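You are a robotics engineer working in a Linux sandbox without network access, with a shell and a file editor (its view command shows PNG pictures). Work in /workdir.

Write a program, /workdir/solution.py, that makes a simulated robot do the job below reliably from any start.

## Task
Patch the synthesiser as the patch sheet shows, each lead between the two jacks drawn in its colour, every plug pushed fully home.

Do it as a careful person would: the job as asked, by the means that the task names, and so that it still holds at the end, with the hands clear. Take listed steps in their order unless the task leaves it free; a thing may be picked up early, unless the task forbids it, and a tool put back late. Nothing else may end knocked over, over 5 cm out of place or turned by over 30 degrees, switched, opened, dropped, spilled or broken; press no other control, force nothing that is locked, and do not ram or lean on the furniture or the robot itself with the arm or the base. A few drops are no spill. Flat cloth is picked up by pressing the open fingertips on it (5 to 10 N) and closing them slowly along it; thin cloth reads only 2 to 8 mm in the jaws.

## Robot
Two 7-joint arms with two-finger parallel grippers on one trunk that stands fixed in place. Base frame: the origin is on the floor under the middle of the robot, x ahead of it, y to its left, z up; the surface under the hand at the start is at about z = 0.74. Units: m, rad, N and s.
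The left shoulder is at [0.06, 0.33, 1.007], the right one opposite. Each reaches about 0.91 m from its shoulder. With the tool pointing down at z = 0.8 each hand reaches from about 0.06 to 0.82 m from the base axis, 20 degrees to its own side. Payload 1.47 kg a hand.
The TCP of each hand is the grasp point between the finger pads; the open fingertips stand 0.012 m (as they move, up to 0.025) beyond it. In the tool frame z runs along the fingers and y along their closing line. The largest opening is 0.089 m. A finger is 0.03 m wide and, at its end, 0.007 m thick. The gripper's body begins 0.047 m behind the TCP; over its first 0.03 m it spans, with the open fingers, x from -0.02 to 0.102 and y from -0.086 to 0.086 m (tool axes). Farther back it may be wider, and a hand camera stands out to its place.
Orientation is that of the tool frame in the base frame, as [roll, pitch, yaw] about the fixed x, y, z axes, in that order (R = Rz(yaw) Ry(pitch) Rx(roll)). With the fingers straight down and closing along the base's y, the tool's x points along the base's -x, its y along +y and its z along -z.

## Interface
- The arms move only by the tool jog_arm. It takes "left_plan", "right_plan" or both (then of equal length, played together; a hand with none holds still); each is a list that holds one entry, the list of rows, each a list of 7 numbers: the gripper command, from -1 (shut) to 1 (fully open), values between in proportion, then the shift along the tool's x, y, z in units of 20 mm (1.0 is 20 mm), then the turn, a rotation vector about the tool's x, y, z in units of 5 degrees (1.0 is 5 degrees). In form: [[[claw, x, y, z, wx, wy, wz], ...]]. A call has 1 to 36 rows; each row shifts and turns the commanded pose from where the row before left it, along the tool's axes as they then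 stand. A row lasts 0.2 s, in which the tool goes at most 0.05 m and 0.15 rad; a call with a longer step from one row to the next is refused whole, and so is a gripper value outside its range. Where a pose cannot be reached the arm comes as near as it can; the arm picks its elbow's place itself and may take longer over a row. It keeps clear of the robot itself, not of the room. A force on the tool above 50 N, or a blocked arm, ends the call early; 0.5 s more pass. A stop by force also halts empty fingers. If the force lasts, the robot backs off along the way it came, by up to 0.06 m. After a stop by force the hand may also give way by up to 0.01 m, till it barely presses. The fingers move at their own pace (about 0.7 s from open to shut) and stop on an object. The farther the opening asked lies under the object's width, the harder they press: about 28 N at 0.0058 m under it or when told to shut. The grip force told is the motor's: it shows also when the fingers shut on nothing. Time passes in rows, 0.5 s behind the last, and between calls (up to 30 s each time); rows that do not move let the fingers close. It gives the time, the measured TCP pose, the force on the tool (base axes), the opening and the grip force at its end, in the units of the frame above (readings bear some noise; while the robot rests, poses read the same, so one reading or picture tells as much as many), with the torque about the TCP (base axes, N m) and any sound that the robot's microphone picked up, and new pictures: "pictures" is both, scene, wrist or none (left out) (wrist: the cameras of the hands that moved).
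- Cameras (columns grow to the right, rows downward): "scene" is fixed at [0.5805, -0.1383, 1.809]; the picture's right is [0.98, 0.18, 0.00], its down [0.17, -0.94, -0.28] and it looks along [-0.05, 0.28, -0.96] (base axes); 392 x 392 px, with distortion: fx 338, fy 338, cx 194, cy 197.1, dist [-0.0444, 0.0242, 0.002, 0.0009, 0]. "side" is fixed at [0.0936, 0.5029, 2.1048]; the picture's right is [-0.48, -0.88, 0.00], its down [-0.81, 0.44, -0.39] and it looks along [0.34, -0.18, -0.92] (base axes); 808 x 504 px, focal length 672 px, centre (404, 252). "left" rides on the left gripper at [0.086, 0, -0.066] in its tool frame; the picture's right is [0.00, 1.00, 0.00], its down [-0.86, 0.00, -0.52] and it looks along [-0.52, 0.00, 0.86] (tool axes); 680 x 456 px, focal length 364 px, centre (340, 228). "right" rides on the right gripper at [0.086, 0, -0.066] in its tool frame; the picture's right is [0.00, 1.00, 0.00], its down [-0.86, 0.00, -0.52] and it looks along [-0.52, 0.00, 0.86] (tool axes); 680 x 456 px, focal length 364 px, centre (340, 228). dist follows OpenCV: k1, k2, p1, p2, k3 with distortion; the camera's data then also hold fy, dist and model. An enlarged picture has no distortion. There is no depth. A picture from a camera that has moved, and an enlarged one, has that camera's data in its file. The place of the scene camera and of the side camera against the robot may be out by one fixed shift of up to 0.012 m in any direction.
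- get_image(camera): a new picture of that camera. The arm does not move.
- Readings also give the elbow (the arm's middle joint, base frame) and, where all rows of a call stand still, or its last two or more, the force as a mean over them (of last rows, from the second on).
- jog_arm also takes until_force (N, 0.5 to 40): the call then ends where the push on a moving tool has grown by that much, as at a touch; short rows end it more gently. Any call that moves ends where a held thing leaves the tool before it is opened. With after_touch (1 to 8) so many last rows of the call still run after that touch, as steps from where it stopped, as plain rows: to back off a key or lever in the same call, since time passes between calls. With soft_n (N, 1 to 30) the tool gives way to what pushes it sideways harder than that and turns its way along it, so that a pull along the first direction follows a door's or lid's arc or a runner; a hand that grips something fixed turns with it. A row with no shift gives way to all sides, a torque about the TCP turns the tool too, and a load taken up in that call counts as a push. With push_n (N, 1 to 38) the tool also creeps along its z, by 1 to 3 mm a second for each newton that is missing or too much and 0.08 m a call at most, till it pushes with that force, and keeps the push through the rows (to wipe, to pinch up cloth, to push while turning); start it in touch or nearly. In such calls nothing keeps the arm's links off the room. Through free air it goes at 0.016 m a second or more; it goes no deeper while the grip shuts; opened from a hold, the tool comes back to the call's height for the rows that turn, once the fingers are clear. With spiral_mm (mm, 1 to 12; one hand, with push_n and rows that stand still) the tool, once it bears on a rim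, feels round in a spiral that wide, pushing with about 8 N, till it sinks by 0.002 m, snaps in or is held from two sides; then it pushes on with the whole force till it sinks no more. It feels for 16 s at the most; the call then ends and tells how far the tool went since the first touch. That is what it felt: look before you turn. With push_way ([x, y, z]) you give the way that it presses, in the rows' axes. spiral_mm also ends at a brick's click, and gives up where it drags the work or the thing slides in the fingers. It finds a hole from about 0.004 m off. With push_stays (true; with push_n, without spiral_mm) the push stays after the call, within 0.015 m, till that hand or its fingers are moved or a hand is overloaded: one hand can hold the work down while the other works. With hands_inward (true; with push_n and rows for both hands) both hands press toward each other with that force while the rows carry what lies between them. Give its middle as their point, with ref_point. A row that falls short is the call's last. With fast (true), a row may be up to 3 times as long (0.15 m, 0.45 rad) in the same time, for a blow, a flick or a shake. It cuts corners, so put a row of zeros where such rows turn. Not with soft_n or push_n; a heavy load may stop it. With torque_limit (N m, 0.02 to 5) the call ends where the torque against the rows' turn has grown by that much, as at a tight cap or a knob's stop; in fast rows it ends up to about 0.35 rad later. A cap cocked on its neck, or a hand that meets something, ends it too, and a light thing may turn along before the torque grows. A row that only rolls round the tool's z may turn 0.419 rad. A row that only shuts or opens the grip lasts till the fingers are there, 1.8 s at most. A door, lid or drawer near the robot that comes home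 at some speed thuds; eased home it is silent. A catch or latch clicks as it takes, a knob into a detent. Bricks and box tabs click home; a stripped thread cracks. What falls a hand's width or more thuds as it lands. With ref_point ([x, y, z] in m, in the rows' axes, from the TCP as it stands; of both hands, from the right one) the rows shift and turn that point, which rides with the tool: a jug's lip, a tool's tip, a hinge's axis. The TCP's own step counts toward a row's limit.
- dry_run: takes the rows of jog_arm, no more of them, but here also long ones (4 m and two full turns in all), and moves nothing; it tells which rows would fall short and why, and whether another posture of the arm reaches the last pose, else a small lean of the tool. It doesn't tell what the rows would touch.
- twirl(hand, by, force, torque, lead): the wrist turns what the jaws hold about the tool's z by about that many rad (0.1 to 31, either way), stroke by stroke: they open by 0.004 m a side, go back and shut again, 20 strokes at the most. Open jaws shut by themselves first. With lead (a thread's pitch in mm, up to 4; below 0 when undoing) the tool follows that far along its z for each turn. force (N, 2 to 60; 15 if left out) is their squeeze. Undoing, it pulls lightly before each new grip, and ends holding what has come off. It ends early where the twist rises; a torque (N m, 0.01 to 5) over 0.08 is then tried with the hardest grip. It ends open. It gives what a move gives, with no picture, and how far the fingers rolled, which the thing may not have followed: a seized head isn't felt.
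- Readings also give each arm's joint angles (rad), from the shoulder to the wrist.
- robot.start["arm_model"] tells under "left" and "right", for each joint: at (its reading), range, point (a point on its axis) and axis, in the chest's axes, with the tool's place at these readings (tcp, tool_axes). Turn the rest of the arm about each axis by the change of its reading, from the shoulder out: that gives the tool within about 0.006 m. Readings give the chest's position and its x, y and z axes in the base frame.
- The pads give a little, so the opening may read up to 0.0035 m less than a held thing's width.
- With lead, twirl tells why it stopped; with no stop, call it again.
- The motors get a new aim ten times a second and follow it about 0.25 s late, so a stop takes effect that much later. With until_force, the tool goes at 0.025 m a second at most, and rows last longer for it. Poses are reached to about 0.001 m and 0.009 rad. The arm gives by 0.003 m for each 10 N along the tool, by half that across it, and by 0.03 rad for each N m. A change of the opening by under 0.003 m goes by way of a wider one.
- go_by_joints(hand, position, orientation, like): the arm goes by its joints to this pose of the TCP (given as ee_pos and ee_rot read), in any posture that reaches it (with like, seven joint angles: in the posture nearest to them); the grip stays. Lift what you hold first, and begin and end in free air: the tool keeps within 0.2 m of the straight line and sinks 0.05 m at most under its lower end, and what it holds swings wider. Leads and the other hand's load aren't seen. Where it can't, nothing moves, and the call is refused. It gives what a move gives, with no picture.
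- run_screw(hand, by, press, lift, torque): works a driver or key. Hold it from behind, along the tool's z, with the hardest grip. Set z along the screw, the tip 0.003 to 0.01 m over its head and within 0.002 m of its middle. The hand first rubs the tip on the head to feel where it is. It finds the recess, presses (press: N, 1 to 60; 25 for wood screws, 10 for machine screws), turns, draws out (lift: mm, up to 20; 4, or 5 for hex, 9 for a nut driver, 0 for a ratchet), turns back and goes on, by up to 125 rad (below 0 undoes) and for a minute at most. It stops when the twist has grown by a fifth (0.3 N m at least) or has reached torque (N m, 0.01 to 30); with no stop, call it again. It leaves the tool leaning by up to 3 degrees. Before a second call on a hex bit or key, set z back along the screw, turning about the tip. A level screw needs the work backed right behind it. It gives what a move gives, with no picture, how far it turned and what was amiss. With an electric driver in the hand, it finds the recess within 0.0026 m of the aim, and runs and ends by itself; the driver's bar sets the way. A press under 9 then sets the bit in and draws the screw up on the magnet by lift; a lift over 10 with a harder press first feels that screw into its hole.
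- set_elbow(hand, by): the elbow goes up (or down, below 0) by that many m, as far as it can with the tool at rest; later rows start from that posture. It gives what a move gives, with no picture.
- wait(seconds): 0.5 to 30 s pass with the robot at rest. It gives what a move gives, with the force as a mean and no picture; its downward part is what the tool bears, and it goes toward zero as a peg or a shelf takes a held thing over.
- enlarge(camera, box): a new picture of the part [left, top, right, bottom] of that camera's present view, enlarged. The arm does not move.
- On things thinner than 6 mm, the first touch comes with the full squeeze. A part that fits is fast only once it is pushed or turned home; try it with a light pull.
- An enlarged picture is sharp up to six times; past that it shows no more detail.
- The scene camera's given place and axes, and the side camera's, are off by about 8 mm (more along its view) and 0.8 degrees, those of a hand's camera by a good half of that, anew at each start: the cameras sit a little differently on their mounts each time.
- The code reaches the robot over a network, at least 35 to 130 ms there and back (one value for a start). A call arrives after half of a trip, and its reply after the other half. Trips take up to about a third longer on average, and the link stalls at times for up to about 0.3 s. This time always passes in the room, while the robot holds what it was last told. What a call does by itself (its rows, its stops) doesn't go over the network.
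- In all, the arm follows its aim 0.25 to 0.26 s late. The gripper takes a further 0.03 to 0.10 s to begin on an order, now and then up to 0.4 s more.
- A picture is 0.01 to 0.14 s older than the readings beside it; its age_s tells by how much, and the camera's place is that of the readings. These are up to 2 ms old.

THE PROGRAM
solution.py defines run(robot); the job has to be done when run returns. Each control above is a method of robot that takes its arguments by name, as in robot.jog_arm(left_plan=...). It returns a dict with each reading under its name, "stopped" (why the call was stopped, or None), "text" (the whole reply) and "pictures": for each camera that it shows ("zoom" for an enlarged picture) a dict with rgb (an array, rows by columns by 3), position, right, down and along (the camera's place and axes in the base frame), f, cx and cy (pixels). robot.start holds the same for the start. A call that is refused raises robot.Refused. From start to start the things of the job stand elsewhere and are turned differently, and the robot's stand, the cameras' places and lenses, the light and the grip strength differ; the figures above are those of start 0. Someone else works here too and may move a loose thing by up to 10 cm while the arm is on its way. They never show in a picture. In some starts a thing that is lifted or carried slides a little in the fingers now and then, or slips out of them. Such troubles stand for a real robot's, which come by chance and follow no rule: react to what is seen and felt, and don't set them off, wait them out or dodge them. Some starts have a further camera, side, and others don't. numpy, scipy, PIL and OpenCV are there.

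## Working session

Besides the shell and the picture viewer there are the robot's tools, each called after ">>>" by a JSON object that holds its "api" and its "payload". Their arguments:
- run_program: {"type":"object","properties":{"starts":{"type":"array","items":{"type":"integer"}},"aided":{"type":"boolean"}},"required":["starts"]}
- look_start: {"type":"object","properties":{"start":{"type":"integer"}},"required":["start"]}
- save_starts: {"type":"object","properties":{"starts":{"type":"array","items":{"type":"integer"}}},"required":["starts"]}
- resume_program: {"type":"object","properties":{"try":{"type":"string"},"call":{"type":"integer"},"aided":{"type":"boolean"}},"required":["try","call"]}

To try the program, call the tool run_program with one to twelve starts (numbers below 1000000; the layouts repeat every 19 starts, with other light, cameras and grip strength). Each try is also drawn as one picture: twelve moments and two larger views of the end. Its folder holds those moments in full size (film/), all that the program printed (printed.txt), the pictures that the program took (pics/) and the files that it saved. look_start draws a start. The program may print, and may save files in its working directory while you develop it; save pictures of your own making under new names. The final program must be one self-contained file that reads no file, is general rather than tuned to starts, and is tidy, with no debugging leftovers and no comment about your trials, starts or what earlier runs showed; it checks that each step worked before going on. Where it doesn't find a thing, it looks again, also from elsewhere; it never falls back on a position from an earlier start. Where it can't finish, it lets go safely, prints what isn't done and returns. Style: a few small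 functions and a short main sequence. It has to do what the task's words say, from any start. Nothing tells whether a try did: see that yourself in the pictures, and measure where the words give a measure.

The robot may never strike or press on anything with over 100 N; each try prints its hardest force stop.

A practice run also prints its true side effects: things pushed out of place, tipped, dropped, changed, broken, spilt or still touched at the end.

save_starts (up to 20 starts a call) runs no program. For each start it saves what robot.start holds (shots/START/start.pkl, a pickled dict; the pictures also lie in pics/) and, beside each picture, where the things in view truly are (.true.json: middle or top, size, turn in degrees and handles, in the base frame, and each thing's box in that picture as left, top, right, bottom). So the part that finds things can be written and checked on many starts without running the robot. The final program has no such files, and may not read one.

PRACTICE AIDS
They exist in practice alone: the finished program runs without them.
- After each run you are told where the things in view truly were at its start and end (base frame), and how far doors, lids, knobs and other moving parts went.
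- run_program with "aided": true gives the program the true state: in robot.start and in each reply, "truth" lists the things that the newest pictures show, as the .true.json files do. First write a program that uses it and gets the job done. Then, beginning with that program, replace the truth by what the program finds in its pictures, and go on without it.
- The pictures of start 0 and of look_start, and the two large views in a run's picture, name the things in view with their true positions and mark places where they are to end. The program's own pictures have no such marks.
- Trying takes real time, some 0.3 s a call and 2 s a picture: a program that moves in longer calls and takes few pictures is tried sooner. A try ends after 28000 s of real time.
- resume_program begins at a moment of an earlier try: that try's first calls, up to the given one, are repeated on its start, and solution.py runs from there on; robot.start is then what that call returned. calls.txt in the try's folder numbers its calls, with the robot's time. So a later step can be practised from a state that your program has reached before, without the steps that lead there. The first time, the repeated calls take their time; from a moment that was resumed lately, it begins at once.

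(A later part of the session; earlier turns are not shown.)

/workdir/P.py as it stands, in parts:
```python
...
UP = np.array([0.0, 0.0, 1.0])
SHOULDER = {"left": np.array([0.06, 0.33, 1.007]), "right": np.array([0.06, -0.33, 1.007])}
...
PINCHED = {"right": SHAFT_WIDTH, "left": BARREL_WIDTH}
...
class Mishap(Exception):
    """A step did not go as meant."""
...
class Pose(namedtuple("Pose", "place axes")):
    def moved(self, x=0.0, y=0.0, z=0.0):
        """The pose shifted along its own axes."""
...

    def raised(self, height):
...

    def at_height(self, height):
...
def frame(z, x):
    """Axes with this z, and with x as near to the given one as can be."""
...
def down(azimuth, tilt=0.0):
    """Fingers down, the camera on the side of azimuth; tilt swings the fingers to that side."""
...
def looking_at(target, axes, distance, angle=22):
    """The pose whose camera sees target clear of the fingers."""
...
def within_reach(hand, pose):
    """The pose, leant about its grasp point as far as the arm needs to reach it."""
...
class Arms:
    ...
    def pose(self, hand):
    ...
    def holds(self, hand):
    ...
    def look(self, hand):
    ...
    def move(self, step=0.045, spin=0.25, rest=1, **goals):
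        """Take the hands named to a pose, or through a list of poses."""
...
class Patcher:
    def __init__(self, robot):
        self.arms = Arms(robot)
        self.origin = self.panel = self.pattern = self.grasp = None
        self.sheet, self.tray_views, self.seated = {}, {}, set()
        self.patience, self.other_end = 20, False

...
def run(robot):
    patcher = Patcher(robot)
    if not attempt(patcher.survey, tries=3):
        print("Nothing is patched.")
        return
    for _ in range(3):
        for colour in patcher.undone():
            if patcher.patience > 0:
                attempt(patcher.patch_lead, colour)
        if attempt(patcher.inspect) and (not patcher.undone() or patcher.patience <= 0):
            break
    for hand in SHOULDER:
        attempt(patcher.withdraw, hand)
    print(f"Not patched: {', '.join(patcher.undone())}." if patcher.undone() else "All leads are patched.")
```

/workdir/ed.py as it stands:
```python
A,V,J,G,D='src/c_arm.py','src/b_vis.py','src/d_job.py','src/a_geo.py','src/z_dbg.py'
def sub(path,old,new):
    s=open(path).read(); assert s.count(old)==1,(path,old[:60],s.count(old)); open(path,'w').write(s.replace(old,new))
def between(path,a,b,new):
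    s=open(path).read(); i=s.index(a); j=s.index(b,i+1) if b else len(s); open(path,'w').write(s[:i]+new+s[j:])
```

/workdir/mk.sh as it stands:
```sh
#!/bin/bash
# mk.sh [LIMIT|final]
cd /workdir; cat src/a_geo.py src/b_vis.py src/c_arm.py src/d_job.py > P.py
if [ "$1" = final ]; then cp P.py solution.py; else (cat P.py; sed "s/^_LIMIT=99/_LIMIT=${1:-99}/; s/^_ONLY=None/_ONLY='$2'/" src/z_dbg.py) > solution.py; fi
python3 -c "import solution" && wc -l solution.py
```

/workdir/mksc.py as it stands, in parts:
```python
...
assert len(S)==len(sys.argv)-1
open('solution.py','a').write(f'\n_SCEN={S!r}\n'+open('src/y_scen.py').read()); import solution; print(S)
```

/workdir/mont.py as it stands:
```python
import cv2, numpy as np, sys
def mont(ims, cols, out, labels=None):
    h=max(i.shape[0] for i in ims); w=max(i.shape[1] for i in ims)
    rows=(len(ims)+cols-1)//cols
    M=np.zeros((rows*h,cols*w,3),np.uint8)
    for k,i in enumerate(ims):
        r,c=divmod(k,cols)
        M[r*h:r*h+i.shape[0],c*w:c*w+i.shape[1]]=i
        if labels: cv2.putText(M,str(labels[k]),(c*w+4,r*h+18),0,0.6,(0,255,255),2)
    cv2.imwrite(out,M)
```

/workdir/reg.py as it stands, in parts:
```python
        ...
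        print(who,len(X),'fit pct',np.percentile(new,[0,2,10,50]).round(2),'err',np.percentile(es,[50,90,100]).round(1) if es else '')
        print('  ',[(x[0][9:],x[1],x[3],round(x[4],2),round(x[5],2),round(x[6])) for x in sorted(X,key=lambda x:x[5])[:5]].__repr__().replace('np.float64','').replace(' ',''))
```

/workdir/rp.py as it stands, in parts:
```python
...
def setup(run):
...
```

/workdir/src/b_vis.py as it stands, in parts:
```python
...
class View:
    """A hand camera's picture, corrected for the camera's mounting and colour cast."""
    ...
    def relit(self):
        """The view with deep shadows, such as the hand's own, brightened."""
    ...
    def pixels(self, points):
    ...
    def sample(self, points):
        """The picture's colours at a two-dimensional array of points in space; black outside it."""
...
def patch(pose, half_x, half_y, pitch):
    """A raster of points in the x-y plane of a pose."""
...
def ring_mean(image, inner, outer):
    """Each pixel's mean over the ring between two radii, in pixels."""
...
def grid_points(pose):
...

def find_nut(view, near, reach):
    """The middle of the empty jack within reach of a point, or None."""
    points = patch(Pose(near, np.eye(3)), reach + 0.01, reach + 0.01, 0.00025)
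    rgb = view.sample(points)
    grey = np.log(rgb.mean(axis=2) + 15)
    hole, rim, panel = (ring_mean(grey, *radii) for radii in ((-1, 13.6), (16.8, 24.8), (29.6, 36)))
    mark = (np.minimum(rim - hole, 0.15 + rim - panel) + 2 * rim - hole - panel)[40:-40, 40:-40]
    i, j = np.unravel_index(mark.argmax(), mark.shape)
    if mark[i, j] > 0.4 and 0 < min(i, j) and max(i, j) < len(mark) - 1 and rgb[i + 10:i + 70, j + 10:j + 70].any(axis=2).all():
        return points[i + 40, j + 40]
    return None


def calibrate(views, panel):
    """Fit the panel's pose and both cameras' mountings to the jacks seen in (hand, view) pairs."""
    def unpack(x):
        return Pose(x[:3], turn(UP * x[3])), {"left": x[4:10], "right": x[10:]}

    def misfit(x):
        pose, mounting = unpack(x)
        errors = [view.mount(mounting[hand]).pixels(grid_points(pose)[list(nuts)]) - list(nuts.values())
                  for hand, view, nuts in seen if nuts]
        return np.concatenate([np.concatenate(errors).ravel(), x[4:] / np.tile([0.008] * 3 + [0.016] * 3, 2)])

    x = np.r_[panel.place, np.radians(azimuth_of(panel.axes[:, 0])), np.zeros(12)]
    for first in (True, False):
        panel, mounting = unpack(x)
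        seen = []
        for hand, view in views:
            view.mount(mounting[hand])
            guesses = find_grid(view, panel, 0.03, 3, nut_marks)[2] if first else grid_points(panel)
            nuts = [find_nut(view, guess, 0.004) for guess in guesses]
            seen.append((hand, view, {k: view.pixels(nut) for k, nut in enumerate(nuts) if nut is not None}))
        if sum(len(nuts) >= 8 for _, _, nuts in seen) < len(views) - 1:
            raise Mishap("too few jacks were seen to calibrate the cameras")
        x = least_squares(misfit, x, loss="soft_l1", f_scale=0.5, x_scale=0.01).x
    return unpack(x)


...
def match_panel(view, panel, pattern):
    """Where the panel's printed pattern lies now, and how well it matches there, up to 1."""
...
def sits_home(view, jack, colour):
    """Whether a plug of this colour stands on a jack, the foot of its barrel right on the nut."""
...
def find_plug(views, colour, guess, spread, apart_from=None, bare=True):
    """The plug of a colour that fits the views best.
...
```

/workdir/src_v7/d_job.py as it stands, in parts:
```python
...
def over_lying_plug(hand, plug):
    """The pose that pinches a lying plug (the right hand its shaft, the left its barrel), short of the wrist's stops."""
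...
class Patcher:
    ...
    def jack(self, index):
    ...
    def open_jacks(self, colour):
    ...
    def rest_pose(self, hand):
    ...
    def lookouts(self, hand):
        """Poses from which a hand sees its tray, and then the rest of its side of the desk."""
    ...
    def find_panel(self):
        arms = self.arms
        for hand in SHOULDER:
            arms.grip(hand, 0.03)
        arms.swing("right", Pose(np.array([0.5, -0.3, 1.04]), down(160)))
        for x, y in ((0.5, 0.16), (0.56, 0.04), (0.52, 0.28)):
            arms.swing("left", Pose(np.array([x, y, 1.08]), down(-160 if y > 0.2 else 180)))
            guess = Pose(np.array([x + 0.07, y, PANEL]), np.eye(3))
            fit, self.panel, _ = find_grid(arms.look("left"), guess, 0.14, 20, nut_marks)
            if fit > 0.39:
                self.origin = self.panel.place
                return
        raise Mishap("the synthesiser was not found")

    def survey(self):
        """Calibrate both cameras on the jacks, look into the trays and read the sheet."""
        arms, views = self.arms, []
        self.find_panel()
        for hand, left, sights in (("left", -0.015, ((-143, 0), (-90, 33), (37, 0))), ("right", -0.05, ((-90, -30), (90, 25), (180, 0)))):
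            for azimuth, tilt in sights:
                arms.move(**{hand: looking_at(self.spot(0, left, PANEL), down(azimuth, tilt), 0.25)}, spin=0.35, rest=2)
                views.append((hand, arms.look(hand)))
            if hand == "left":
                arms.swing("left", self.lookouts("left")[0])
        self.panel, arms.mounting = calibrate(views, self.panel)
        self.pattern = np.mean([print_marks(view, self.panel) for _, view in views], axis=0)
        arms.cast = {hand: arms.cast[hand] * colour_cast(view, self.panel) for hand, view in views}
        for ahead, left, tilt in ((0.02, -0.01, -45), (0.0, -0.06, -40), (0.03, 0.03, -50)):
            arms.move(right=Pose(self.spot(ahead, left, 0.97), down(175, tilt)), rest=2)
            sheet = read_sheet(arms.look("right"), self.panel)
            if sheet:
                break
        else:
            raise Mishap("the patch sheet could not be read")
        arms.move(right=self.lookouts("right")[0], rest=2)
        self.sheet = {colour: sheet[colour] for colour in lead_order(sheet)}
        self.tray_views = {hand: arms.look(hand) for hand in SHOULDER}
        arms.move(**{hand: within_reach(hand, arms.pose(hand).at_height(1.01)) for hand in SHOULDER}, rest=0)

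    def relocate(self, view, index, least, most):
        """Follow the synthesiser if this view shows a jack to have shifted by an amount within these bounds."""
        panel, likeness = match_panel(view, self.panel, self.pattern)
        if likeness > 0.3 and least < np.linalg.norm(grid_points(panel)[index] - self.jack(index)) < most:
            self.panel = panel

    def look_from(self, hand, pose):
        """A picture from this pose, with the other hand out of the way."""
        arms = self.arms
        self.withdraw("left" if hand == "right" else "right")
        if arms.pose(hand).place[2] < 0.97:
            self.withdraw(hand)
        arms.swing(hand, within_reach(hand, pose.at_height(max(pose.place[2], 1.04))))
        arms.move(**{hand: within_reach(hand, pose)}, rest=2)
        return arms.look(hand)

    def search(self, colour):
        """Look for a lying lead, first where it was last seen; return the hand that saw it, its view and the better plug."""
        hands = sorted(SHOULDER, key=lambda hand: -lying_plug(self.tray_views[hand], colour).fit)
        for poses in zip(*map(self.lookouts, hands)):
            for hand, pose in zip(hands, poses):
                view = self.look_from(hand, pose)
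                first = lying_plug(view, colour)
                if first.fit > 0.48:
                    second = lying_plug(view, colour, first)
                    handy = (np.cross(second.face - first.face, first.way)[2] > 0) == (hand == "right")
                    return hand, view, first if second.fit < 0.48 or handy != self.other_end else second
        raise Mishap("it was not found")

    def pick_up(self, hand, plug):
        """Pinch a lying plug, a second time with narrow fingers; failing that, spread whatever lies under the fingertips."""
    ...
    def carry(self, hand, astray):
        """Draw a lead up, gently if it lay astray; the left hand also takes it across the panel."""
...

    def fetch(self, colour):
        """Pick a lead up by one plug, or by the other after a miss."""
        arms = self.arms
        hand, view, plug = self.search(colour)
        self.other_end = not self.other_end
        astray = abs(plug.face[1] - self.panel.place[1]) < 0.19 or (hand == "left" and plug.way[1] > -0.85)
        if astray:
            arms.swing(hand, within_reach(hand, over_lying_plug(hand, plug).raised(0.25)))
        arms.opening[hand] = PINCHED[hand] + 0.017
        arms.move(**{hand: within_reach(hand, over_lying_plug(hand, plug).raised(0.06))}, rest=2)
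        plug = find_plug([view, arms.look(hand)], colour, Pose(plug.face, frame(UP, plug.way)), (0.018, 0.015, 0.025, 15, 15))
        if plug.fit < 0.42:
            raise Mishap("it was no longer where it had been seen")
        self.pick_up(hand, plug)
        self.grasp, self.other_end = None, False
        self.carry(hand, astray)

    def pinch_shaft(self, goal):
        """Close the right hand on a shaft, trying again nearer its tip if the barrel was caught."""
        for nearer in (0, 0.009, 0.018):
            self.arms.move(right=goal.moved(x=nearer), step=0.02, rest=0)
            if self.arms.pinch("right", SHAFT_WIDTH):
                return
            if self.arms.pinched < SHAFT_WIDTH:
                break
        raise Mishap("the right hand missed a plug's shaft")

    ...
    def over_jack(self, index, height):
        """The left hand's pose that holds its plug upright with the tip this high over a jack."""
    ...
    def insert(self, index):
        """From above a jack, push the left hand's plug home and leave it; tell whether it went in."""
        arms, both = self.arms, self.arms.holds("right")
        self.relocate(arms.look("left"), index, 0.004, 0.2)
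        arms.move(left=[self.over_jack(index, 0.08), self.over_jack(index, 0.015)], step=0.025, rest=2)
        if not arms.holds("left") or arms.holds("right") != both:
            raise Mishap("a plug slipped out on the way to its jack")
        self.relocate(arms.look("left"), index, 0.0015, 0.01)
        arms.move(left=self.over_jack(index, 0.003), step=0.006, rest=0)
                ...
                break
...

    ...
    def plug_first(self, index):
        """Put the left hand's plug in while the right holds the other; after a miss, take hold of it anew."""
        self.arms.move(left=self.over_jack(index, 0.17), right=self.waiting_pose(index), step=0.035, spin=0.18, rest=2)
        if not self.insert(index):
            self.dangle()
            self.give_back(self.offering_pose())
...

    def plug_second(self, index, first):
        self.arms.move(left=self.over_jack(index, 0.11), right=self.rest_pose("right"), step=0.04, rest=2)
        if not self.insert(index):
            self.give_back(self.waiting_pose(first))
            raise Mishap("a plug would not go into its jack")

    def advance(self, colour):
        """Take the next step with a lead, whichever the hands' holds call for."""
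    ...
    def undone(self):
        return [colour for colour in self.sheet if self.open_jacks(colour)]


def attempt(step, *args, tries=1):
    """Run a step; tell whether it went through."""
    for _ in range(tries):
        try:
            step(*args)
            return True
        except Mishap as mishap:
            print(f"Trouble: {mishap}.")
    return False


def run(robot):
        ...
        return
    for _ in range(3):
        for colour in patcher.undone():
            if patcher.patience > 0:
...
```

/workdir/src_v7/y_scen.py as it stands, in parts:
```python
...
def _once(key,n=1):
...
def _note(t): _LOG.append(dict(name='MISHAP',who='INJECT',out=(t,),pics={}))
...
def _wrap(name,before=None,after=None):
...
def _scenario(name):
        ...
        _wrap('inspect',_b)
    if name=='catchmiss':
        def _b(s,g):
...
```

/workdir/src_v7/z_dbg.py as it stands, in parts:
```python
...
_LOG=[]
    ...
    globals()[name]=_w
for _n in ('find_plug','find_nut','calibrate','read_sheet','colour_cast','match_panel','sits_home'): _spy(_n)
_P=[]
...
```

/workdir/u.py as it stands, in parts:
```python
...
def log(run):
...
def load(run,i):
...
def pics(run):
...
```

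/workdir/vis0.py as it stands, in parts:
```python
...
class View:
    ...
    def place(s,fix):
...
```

```bash
cd /workdir && cat > t28.py <<'E'
from rp import *
from multiprocessing import Pool
E=dict(pickle.load(open('x/trays.pkl','rb')))
def one(run):
    cv2.setNumThreads(1); L=log(run); out=[]
    def view(i,rel):
        h=list(L[i]['pics'])[0]; v=P.View(load(run,i),*E[run][h][1:]); return v.relit() if rel else v
    for i,r in enumerate(L):
        if r['name']=='find_plug' and 'lying' not in r['who']:
            a=r['args']; f=[P.find_plug([view(v[1],rel) for v in a[0]],a[1],P.Pose(*a[2]),a[3],**r['kw']) for rel in(0,1)]
            out.append((r['who'].split('.')[-1],run,i,a[1],round(f[0].fit,2),round(f[1].fit,2),round(np.linalg.norm(f[0].face-f[1].face)*1000,1),round(np.degrees(np.linalg.norm(f[0].way-f[1].way)),1)))
    return out
if __name__=='__main__':
    with Pool(2) as p: O=sum(p.map(one,['021_start333','023_start1022','026_start6','023_start1016']),[])
    for k in sorted({o[0] for o in O}):
        B=[o for o in O if o[0]==k]; A=np.array([o[4:] for o in B],float); print(k,len(B),'min',A.min(0),'med',np.median(A,0),'max',A.max(0),'worst loss',(A[:,1]-A[:,0]).min().round(2))
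        for o in sorted(B,key=lambda o:-o[6])[:2]: print('   ',*o[1:])
E
time python3 t28.py
```

```text
catch 89 min [0.09 0.12 0.   0.  ] med [0.69 0.69 0.   0.  ] max [ 0.83  0.83 48.6  32.6 ] worst loss -0.22
    026_start6 104 white 0.39 0.17 48.6 31.2
    021_start333 1605 orange 0.26 0.27 32.6 7.6
fetch 50 min [0.26 0.26 0.   0.  ] med [0.675 0.705 0.6   1.   ] max [ 0.79  0.8  48.9  27.2 ] worst loss -0.01
    021_start333 1874 white 0.33 0.34 48.9 13.1
    021_start333 1200 white 0.27 0.3 13.3 27.2
pass_to_right 17 min [0.55 0.56 0.   0.  ] med [0.67 0.67 0.1  0.2 ] max [0.75 0.74 0.6  2.1 ] worst loss -0.01
    021_start333 330 blue 0.64 0.64 0.6 2.1
    023_start1016 182 purple 0.55 0.56 0.4 1.5
take 64 min [0.48 0.49 0.   0.  ] med [0.79  0.805 0.3   0.1  ] max [0.89 0.89 2.2  2.8 ] worst loss -0.05
    021_start333 494 pink 0.73 0.68 2.2 0.6
    023_start1016 218 purple 0.73 0.78 2.0 1.8
real	2m8.179s
user	4m5.799s
sys	0m0.670s
```

```bash
cd /workdir && grep -n -i "pop" runs/030_start4022/calls.txt | head; sed -n 310,322p runs/030_start4022/calls.txt; python3 - <<'E'
from u import *
for d in sorted(glob.glob('runs/03[1-5]*')+glob.glob('runs/02[2-9]*')):
    try: L=log(d[5:])
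    except: continue
    for i,r in enumerate(L):
        if 'pop' in str(r.get('heard')): print(d,i,r['who'],r['heard'])
E
```

```text
310 619.8 s jog_arm
311 619.9 s get_image
312 621.1 s jog_arm
313 625.9 s jog_arm
314 626.9 s jog_arm
315 629.9 s jog_arm
316 631.6 s jog_arm
317 635.6 s jog_arm
318 637.2 s jog_arm
319 638.5 s jog_arm
320 639.7 s jog_arm
321 641.5 s jog_arm
322 644.6 s jog_arm
runs/022_start48 283 press_home.unplug.move pop
runs/022_start777777 290 press_home.unplug.move pop
runs/026_start11 181 advance.unplug.move pop
runs/026_start6 215 advance.unplug.move pop
```

```bash
cd /workdir && python3 - <<'E'
from ed import *
between(V,'def find_nut(','def calibrate(','''def nut_map(view, near, reach):
    """The points within reach of one, how much each looks like the middle of an empty jack, and the colours round it."""
    points = patch(Pose(near, np.eye(3)), reach + 0.01, reach + 0.01, 0.00025)
    rgb = view.sample(points)
    grey = np.log(rgb.mean(axis=2) + 15)
    hole, rim, panel = (ring_mean(grey, *radii) for radii in ((-1, 13.6), (16.8, 24.8), (29.6, 36)))
    return points[40:-40, 40:-40], (np.minimum(rim - hole, 0.15 + rim - panel) + 2 * rim - hole - panel)[40:-40, 40:-40], rgb


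def find_nut(view, near):
    """The middle of the empty jack near a point, or None."""
    points, mark, rgb = nut_map(view, near, 0.004)
    i, j = np.unravel_index(mark.argmax(), mark.shape)
    if mark[i, j] > 0.4 and 0 < min(i, j) and max(i, j) < len(mark) - 1 and rgb[i + 10:i + 70, j + 10:j + 70].any(axis=2).all():
        return points[i, j]
    return None


def gapes(view, jack):
    """Whether a jack plainly shows its bare nut and hole."""
    _, mark, rgb = nut_map(view, jack, 0.0015)
    nut = rgb[22:-22, 22:-22]
    return rgb.any(axis=2).all() and mark.max() > 1.4 and np.mean(np.ptp(nut, axis=2) / (nut.max(axis=2) + 15)) < 0.15


''')
sub(V,"find_nut(view, guess, 0.004)","find_nut(view, guess)")
between(J,'    def relocate(','    def look_from(','''    def review(self, view, index, least, most):
        """Note any plug that has come out, and follow the synthesiser if a jack has shifted by an amount within these bounds."""
        panel, likeness = match_panel(view, self.panel, self.pattern)
        jacks = grid_points(panel)
        shift = np.linalg.norm(jacks[index] - self.jack(index))
        if likeness > 0.3 and shift < most:
            self.seated = {other for other in self.seated if not gapes(view, jacks[other])}
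            if shift > least:
                self.panel = panel
        return jacks

''')
s=open(J).read().replace('self.relocate(','self.review('); open(J,'w').write(s)
sub(J,"self.tray_views = {hand: arms.look(hand) for hand in SHOULDER}","self.tray_views = {hand: arms.look(hand).relit() for hand in SHOULDER}")
sub(J,"                view = self.look_from(hand, pose)\n                first","                view = self.look_from(hand, pose).relit()\n                first")
between(J,'    def fetch(','    def pinch_shaft(','''    def fetch(self, colour):
        """Pick a lead up from straight above by one plug, or by the other after a miss."""
        arms = self.arms
        hand, view, plug = self.search(colour)
        self.other_end = not self.other_end
        astray = abs(plug.face[1] - self.panel.place[1]) < 0.19 or (hand == "left" and plug.way[1] > -0.85)
        if astray or np.linalg.norm(arms.pose(hand).place - self.lookouts(hand)[0].place) > 0.03:
            far, view = view, self.look_from(hand, over_lying_plug(hand, plug).at_height(1.0)).relit()
            plug = find_plug([far, view], colour, Pose(plug.face, frame(UP, plug.way)), (0.04, 0.04, 0.045, 15, 15))
        arms.opening[hand] = PINCHED[hand] + 0.017
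        arms.move(**{hand: within_reach(hand, over_lying_plug(hand, plug).raised(0.06))}, rest=2)
        plug = find_plug([view, arms.look(hand).relit()], colour, Pose(plug.face, frame(UP, plug.way)), (0.018, 0.015, 0.025, 15, 15))
        if plug.fit < 0.42:
            raise Mishap("it was no longer where it had been seen")
        self.pick_up(hand, plug)
        self.grasp, self.other_end = None, False
        self.carry(hand, astray)

''')
sub(J,'''                self.review(view, 0, 0.004, 0.2)
                jacks = grid_points(match_panel(view, self.panel, self.pattern)[0])
                doubts = {index: colour for index, colour in doubts.items() if not sits_home(view, jacks[index], colour)}
''','''                jacks = self.review(view, 0, 0.004, 0.2)
                doubts = {index: colour for index, colour in doubts.items() if index in self.seated and not sits_home(view, jacks[index], colour)}
''')
sub(J,'''        arms, both = self.arms, self.arms.holds("right")
        self.review(arms.look("left"), index, 0.004, 0.2)
''','''        arms, both = self.arms, self.arms.holds("right")
''')
sub(J,'''step=0.035, spin=0.18, rest=2)
        if not self.insert(index):''','''step=0.035, spin=0.18, rest=2)
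        self.review(self.arms.look("left"), index, 0.004, 0.2)
        if not self.insert(index):''')
sub(J,'''    def plug_second(self, index, first):
        self.arms.move(left=self.over_jack(index, 0.11), right=self.rest_pose("right"), step=0.04, rest=2)
''','''    def plug_second(self, index, first):
        """Put a lead's other plug in, provided that the first still sits in its jack."""
        self.arms.move(left=self.over_jack(index, 0.11), right=self.rest_pose("right"), step=0.04, rest=2)
        self.review(self.arms.look("left"), index, 0.004, 0.2)
        if first not in self.seated:
            raise Mishap("its first plug came out again")
''')
sub(J,'''        return [colour for colour in self.sheet if self.open_jacks(colour)]
''','''        return [colour for colour in self.sheet if self.open_jacks(colour)]

    def patch_all(self):
        """Patch the leads in turn, mending at once any that is pulled out and coming back later to any that resists."""
        failures = dict.fromkeys(self.sheet, 0)
        for _ in range(3 * len(self.sheet)):
            colour = min(self.undone(), key=failures.get, default=None)
            if colour is None or failures[colour] > 2 or self.patience <= 0:
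                return
            attempt(self.patch_lead, colour)
            failures[colour] += bool(self.open_jacks(colour))
            if self.arms.tugged or not self.undone():
                attempt(self.inspect, tries=2)
''')
between(J,'    for _ in range(3):\n        for colour in patcher.undone','    for hand in SHOULDER:\n        attempt(patcher.withdraw','    patcher.patch_all()\n')
sub(D,"'find_plug','find_nut',","'find_plug',")
E
cat >> src/z_dbg.py <<'E'
_rev=Patcher.review
def _rv(s,*a):
    b=set(s.seated); o=_rev(s,*a)
    if b-s.seated: _LOG.append(dict(name='MISHAP',who='GAPES',out=(str(b-s.seated),),pics={}))
    return o
Patcher.review=_rv
E
./mk.sh 9; sed -n '/def inspect/,/def undone/p' src/d_job.py
```

```text
1191 solution.py
    def inspect(self):
        """See from several sides that each plug sits on its jack; after a tug, press on any that did not show."""
        doubts = {index: colour for colour, pair in self.sheet.items() for index in pair if index in self.seated}
        for hand, left, azimuth, tilt in (("left", 0.03, -143, 0), ("left", 0, 37, 0), ("left", 0.03, 100, 0), ("left", -0.03, -30, 0),
                                          ("right", -0.03, -90, -20), ("right", -0.02, 180, -20), ("right", -0.05, 140, -5)):
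            if doubts:
                view = self.look_from(hand, looking_at(self.panel.place + (0, left, 0), down(azimuth, tilt), 0.33))
                jacks = self.review(view, 0, 0.004, 0.2)
                doubts = {index: colour for index, colour in doubts.items() if index in self.seated and not sits_home(view, jacks[index], colour)}
        if self.arms.tugged:
            for index in doubts:
                self.press_home(index)
        elif doubts:
            print(f"Pushed home but not made out in the last look: a plug of {', '.join(sorted(set(doubts.values())))}.")
        self.arms.tugged = False

    def undone(self):
```

```bash
cd /workdir && python3 - <<'E'
from ed import *
sub('src/y_scen.py',"    if name=='catchmiss':","""    if name.startswith('out'):
        _ONLY=''; K=[int(x) for x in name[4:].split(',')]
        def _b(s):
            for k in K:
                if k in s.seated and _once(('o',k)): _note(f'pull {k}'); s.arms.move(left=s.arms.pose('left').raised(0.036),step=0.005); s.arms.move(left=s.arms.pose('left').moved(x=0.012))
        _wrap('leave_plug',_b)
    if name=='catchmiss':""")
E
cat mksc.py; cat > t29.py <<'E'
from rp import *
from multiprocessing import Pool
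order=[1,5,4,8,0,7,3,11,6,14,10,13,9,16,12,17]
def one(run):
    cv2.setNumThreads(1)
    panel,pattern,view=setup(run); L=pics(run); out=[]
    for n,h,p,a in L[-7:]:
        if abs(np.linalg.norm(p-panel.place)-.335)<.025:
            v=view(n); pn,l=P.match_panel(v,panel,pattern); G=P.grid_points(pn)
            out.append((n,round(l,2),[i for i in range(18) if P.gapes(v,G[i])],round(float(max(P.nut_map(v,G[i],.0015)[1].max() for i in order)),2)))
    return run,out
if __name__=='__main__':
    with Pool(2) as pool:
        for o in pool.map(one,[d[5:] for d in sorted(glob.glob('runs/030_*'))]): print(*o)
E
python3 t29.py | sed 's/np.float64//g'
```

```text
# mksc.py start:scenario ...
import sys,subprocess,pickle,numpy as np
subprocess.run(['./mk.sh','9'],stdout=subprocess.DEVNULL); S={}
for a in sys.argv[1:]:
    s,n=a.split(':'); st=pickle.load(open(f'shots/{s}/start.pkl','rb')); S[tuple(np.round(list(st['left_ee_pos'])+list(st['right_ee_pos']),3).tolist())]=n
assert len(S)==len(sys.argv)-1
open('solution.py','a').write(f'\n_SCEN={S!r}\n'+open('src/y_scen.py').read()); import solution; print(S)
030_start4009 [(494, (0.55), [], 0.73), (497, (0.57), [15], 0.74), (500, (0.53), [2], 0.78), (503, (0.58), [], 0.88), (508, (0.55), [15], 0.74), (511, (0.53), [2, 15], 0.67)]
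030_start4012 [(933, (0.64), [0, 2, 7], 2.78), (936, (0.61), [0, 2, 7], 3.01), (939, (0.56), [0, 2], 2.87), (942, (0.57), [2, 7], 2.81), (946, (0.52), [15], 0.56), (949, (0.49), [0], 1.68), (952, (0.51), [2, 15], 1.29)]
030_start4013 [(488, (0.52), [], 0.58), (491, (0.51), [], 0.84), (494, (0.48), [], 0.7), (497, (0.5), [2], 0.9), (501, (0.58), [15], 0.64)]
030_start4014 [(489, (0.59), [], 0.62), (492, (0.52), [2], 0.61), (496, (0.48), [2], 0.59), (499, (0.57), [2, 15], 0.89), (503, (0.58), [15], 0.44), (506, (0.49), [2, 15], 0.62), (509, (0.58), [2, 15], 1.12)]
030_start4016 [(492, (0.61), [2], 0.66), (495, (0.57), [2], 0.78), (498, (0.57), [2], 1.04), (501, (0.56), [2], 0.83), (505, (0.54), [15], 0.7), (508, (0.52), [2, 15], 0.72)]
030_start4018 [(494, (0.58), [], 0.76), (497, (0.59), [2], 0.85), (500, (0.55), [2], 0.88), (503, (0.57), [2], 0.83), (508, (0.56), [15], 0.62)]
030_start4021 [(535, (0.62), [2], 0.6), (539, (0.58), [2], 0.71), (543, (0.53), [2], 0.7), (547, (0.57), [2], 0.82), (552, (0.57), [15], 0.79)]
030_start4022 [(844, (0.64), [2, 12, 15, 17], 2.57), (847, (0.59), [2, 15, 17], 2.58), (850, (0.49), [2, 17], 1.55), (853, (0.58), [12, 17], 2.77), (857, (0.59), [2, 12, 15, 17], 2.99), (861, (0.55), [2, 15], 1.0)]
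030_start4024 [(574, (0.51), [2], 1.3), (577, (0.49), [2], 1.04), (582, (0.56), [2, 15], 0.78), (585, (0.48), [2, 15], 0.94), (588, (0.54), [2, 10], 1.91), (593, (0.53), [15], 1.23)]
030_start4025 [(493, (0.59), [], 0.66), (496, (0.57), [2], 0.79), (499, (0.51), [2], 0.88)]
030_start4026 [(488, (0.6), [], 0.64), (491, (0.53), [2, 15], 0.67), (494, (0.52), [2], 0.93), (497, (0.54), [2], 0.74), (501, (0.58), [2, 15], 0.91)]
030_start4027 [(489, (0.65), [15], 0.68), (492, (0.56), [2], 0.66), (495, (0.56), [2], 0.71), (498, (0.58), [2], 0.69), (502, (0.56), [2, 15], 0.73)]
```

```bash
cd /workdir && python3 - <<'E'
from rp import *
run='030_start4024'; panel,pattern,view=setup(run); ims=[]; N=(574,577,582,585,588,593)
for n in N:
    v=view(n); pn,l=P.match_panel(v,panel,pattern); G=P.grid_points(pn); x,y=v.pixels(G[10]).astype(int)
    print(n,[(i,round(float(P.nut_map(v,G[i],.0015)[1].max()),2)) for i in range(18) if P.nut_map(v,G[i],.0015)[1].max()>.9])
    im=cv2.copyMakeBorder(v.picture['rgb'][...,::-1],100,100,100,100,0)[y+30:y+170,x+30:x+170]; ims.append(cv2.resize(im,None,fx=3,fy=3,interpolation=cv2.INTER_CUBIC))
mont(ims,3,'v/a.png',[str(n) for n in N]); print([x[0] for x in pics(run)[-12:]]); print(open(f'runs/{run}/printed.txt').read())
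E
```

```text
574 [(2, 2.29), (10, 1.3)]
577 [(2, 1.89), (10, 1.04), (15, 1.03), (16, 0.98)]
582 [(2, 2.18), (15, 3.48)]
585 [(2, 2.31), (10, 0.94), (15, 2.41)]
588 [(2, 2.77), (10, 1.91), (13, 0.92), (15, 1.43)]
593 [(10, 1.23), (15, 1.59)]
[553, 559, 561, 568, 571, 574, 577, 582, 585, 588, 593, 595]
All leads are patched.
```

View /workdir/v/a.png

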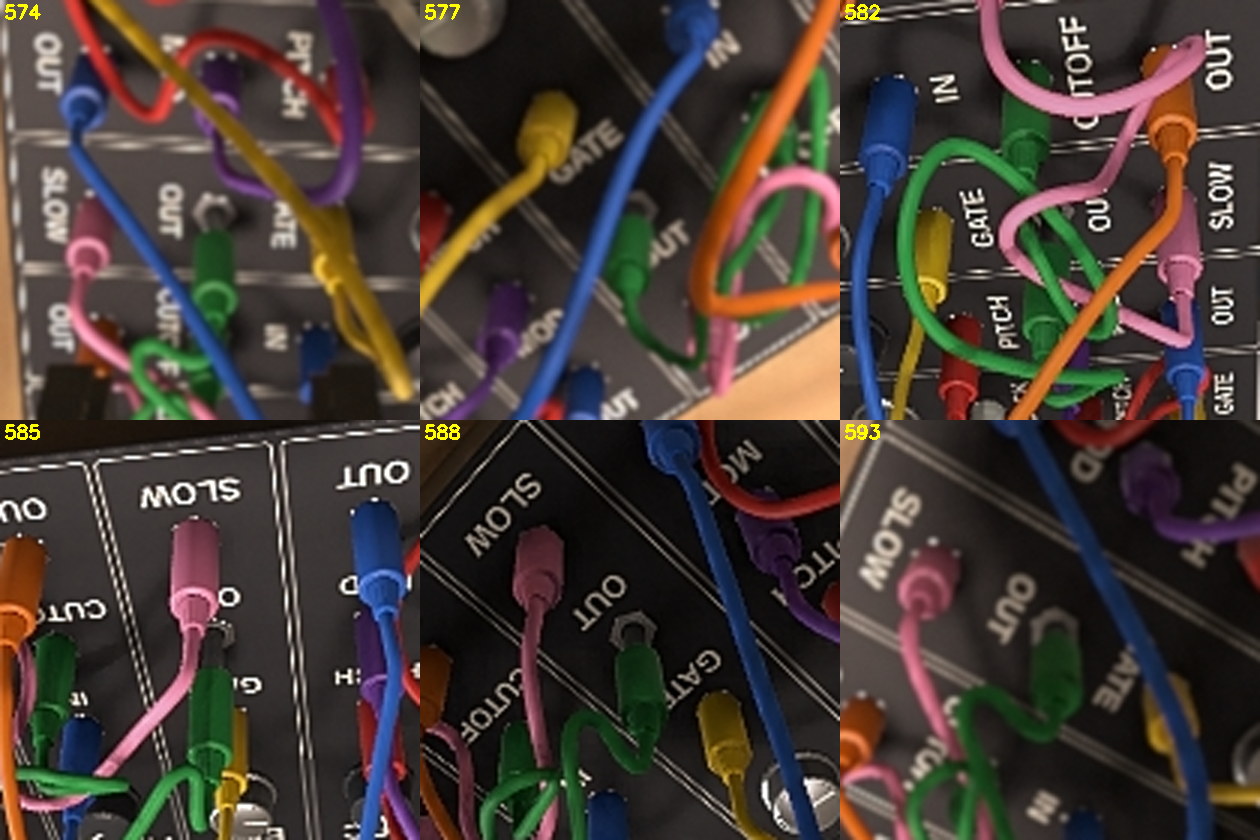

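```bash
cd /workdir && ls runs/030_start4024 runs/030_start4024/film; tail -12 runs/030_start4024/calls.txt; python3 -c "
import cv2,glob
for f in glob.glob('runs/030_start4024/*.png')+sorted(glob.glob('runs/030_start4024/film/*'))[-3:]: print(f,cv2.imread(f).shape)"
```

```text
runs/030_start4024:
cal.pkl
calls.txt
film
film.png
pics
printed.txt
solution.py

runs/030_start4024/film:
00_0s.png
01_52s.png
02_95s.png
03_142s.png
04_202s.png
05_287s.png
06_365s.png
07_506s.png
08_702s.png
09_867s.png
10_1018s.png
11_1129s.png
537 1098.2 s go_by_joints
538 1099.2 s jog_arm
539 1099.2 s get_image
540 1101.6 s jog_arm
541 1101.7 s get_image
542 1102.8 s jog_arm
543 1105.4 s jog_arm
544 1111.0 s jog_arm
545 1113.4 s jog_arm
546 1114.8 s jog_arm
547 1124.6 s jog_arm
548 1128.5 s go_by_joints
runs/030_start4024/film.png (1000, 1280, 3)
runs/030_start4024/film/09_867s.png (400, 640, 3)
runs/030_start4024/film/10_1018s.png (400, 640, 3)
runs/030_start4024/film/11_1129s.png (400, 640, 3)
```

```bash
cd /workdir && python3 -c "
import cv2,numpy as np
a=cv2.imread('runs/030_start4024/film.png')[600:]; b=cv2.imread('runs/030_start4024/film/11_1129s.png'); cv2.imwrite('v/a.png',np.vstack([a,cv2.resize(b,None,fx=2,fy=2,interpolation=cv2.INTER_CUBIC)]))"; python3 - <<'E'
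from ed import *
between(J,'    def review(','    def look_from(','''    def review(self, view, index, least, most):
        """Follow the synthesiser if a jack has shifted by an amount within these bounds; return the jacks as seen."""
        panel, likeness = match_panel(view, self.panel, self.pattern)
        jacks = grid_points(panel)
        if likeness > 0.3 and least < np.linalg.norm(jacks[index] - self.jack(index)) < most:
            self.panel = panel
        self.arms.tugged |= any(gapes(view, jacks[other]) for other in self.seated)
        return jacks

''')
sub(J,'''        self.review(self.arms.look("left"), index, 0.004, 0.2)
        if first not in self.seated:
''','''        view = self.arms.look("left")
        if gapes(view, self.review(view, index, 0.004, 0.2)[first]):
            self.seated.discard(first)
''')
between(J,'    def inspect(','    def undone(','''    def doubts(self):
        """The seated plugs, by jack, that are not seen sitting home from any of several sides."""
        doubts = {index: colour for colour, pair in self.sheet.items() for index in pair if index in self.seated}
        for hand, left, azimuth, tilt in (("left", 0.03, -143, 0), ("left", 0, 37, 0), ("left", 0.03, 100, 0), ("left", -0.03, -30, 0),
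                                          ("right", -0.03, -90, -20), ("right", -0.02, 180, -20), ("right", -0.05, 140, -5)):
            if doubts:
                view = self.look_from(hand, looking_at(self.panel.place + (0, left, 0), down(azimuth, tilt), 0.33))
                jacks = self.review(view, 0, 0.004, 0.2)
                doubts = {index: colour for index, colour in doubts.items() if not sits_home(view, jacks[index], colour)}
        return doubts

    def inspect(self):
        """Look the plugs over; after a tug, press on any that is in doubt and look again."""
        for _ in range(3):
            doubts = self.doubts()
            tugged, self.arms.tugged = self.arms.tugged, False
            if not (doubts and tugged):
                break
            for index in doubts:
                if not attempt(self.press_home, index):
                    self.arms.tugged = True
        self.unsure = sorted(set(doubts.values()))

''')
sub(J,"self.sheet, self.tray_views, self.seated = {}, {}, set()","self.sheet, self.tray_views, self.seated, self.unsure = {}, {}, set(), []")
sub(J,'''    print(f"Not patched:''','''    if patcher.unsure:
        print(f"Pushed home but not made out in the last look: a plug of {', '.join(patcher.unsure)}.")
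    print(f"Not patched:''')
E
ls shots | tr '\n' ' '
```

```text
0 1 10 11 12 13 14 15 16 17 18 2 3 4 5 6 7 8 9 
```

View /workdir/v/a.png

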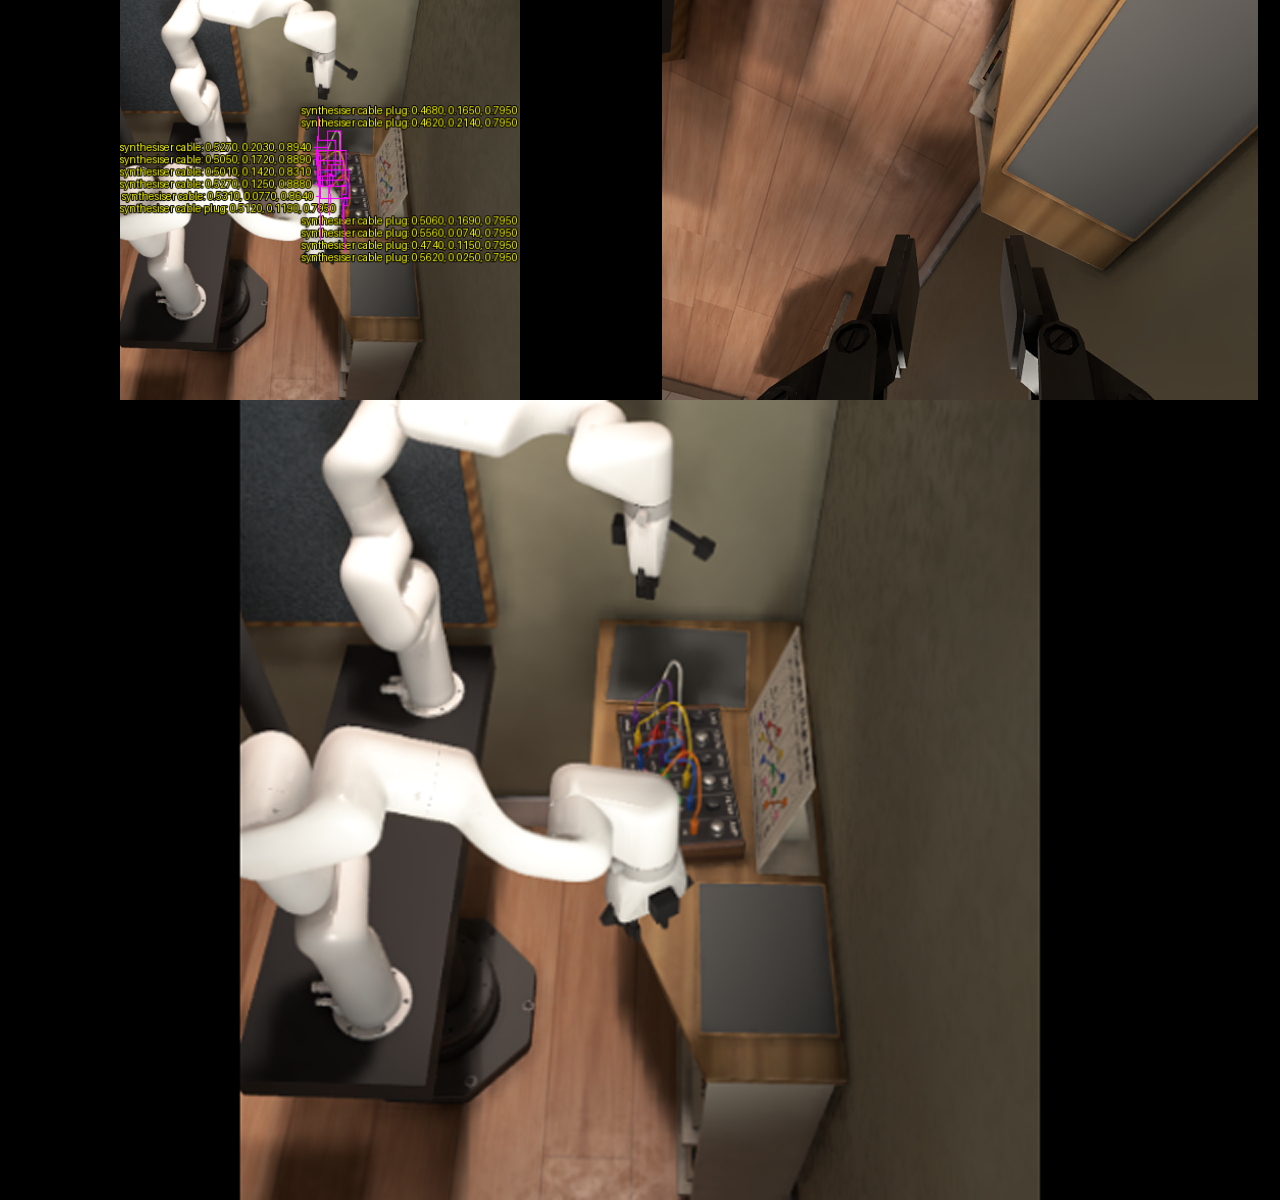

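>>> {"api": "save_starts", "payload": {"starts": [4022,4021]}}

```text
shots/4022: start.pkl, pics/000_scene.true.json, pics/000_right.true.json, pics/000_left.true.json, pics/000_side.true.json
shots/4021: start.pkl, pics/000_scene.true.json, pics/000_right.true.json, pics/000_left.true.json, pics/000_side.true.json
```

```bash
cd /workdir && python3 mksc.py 4022:out_10 4021:out_14
```

```text
{(0.382, 0.262, 1.057, 0.461, -0.036, 1.024): 'out_10', (0.393, 0.244, 1.05, 0.493, -0.611, 1.0): 'out_14'}
```

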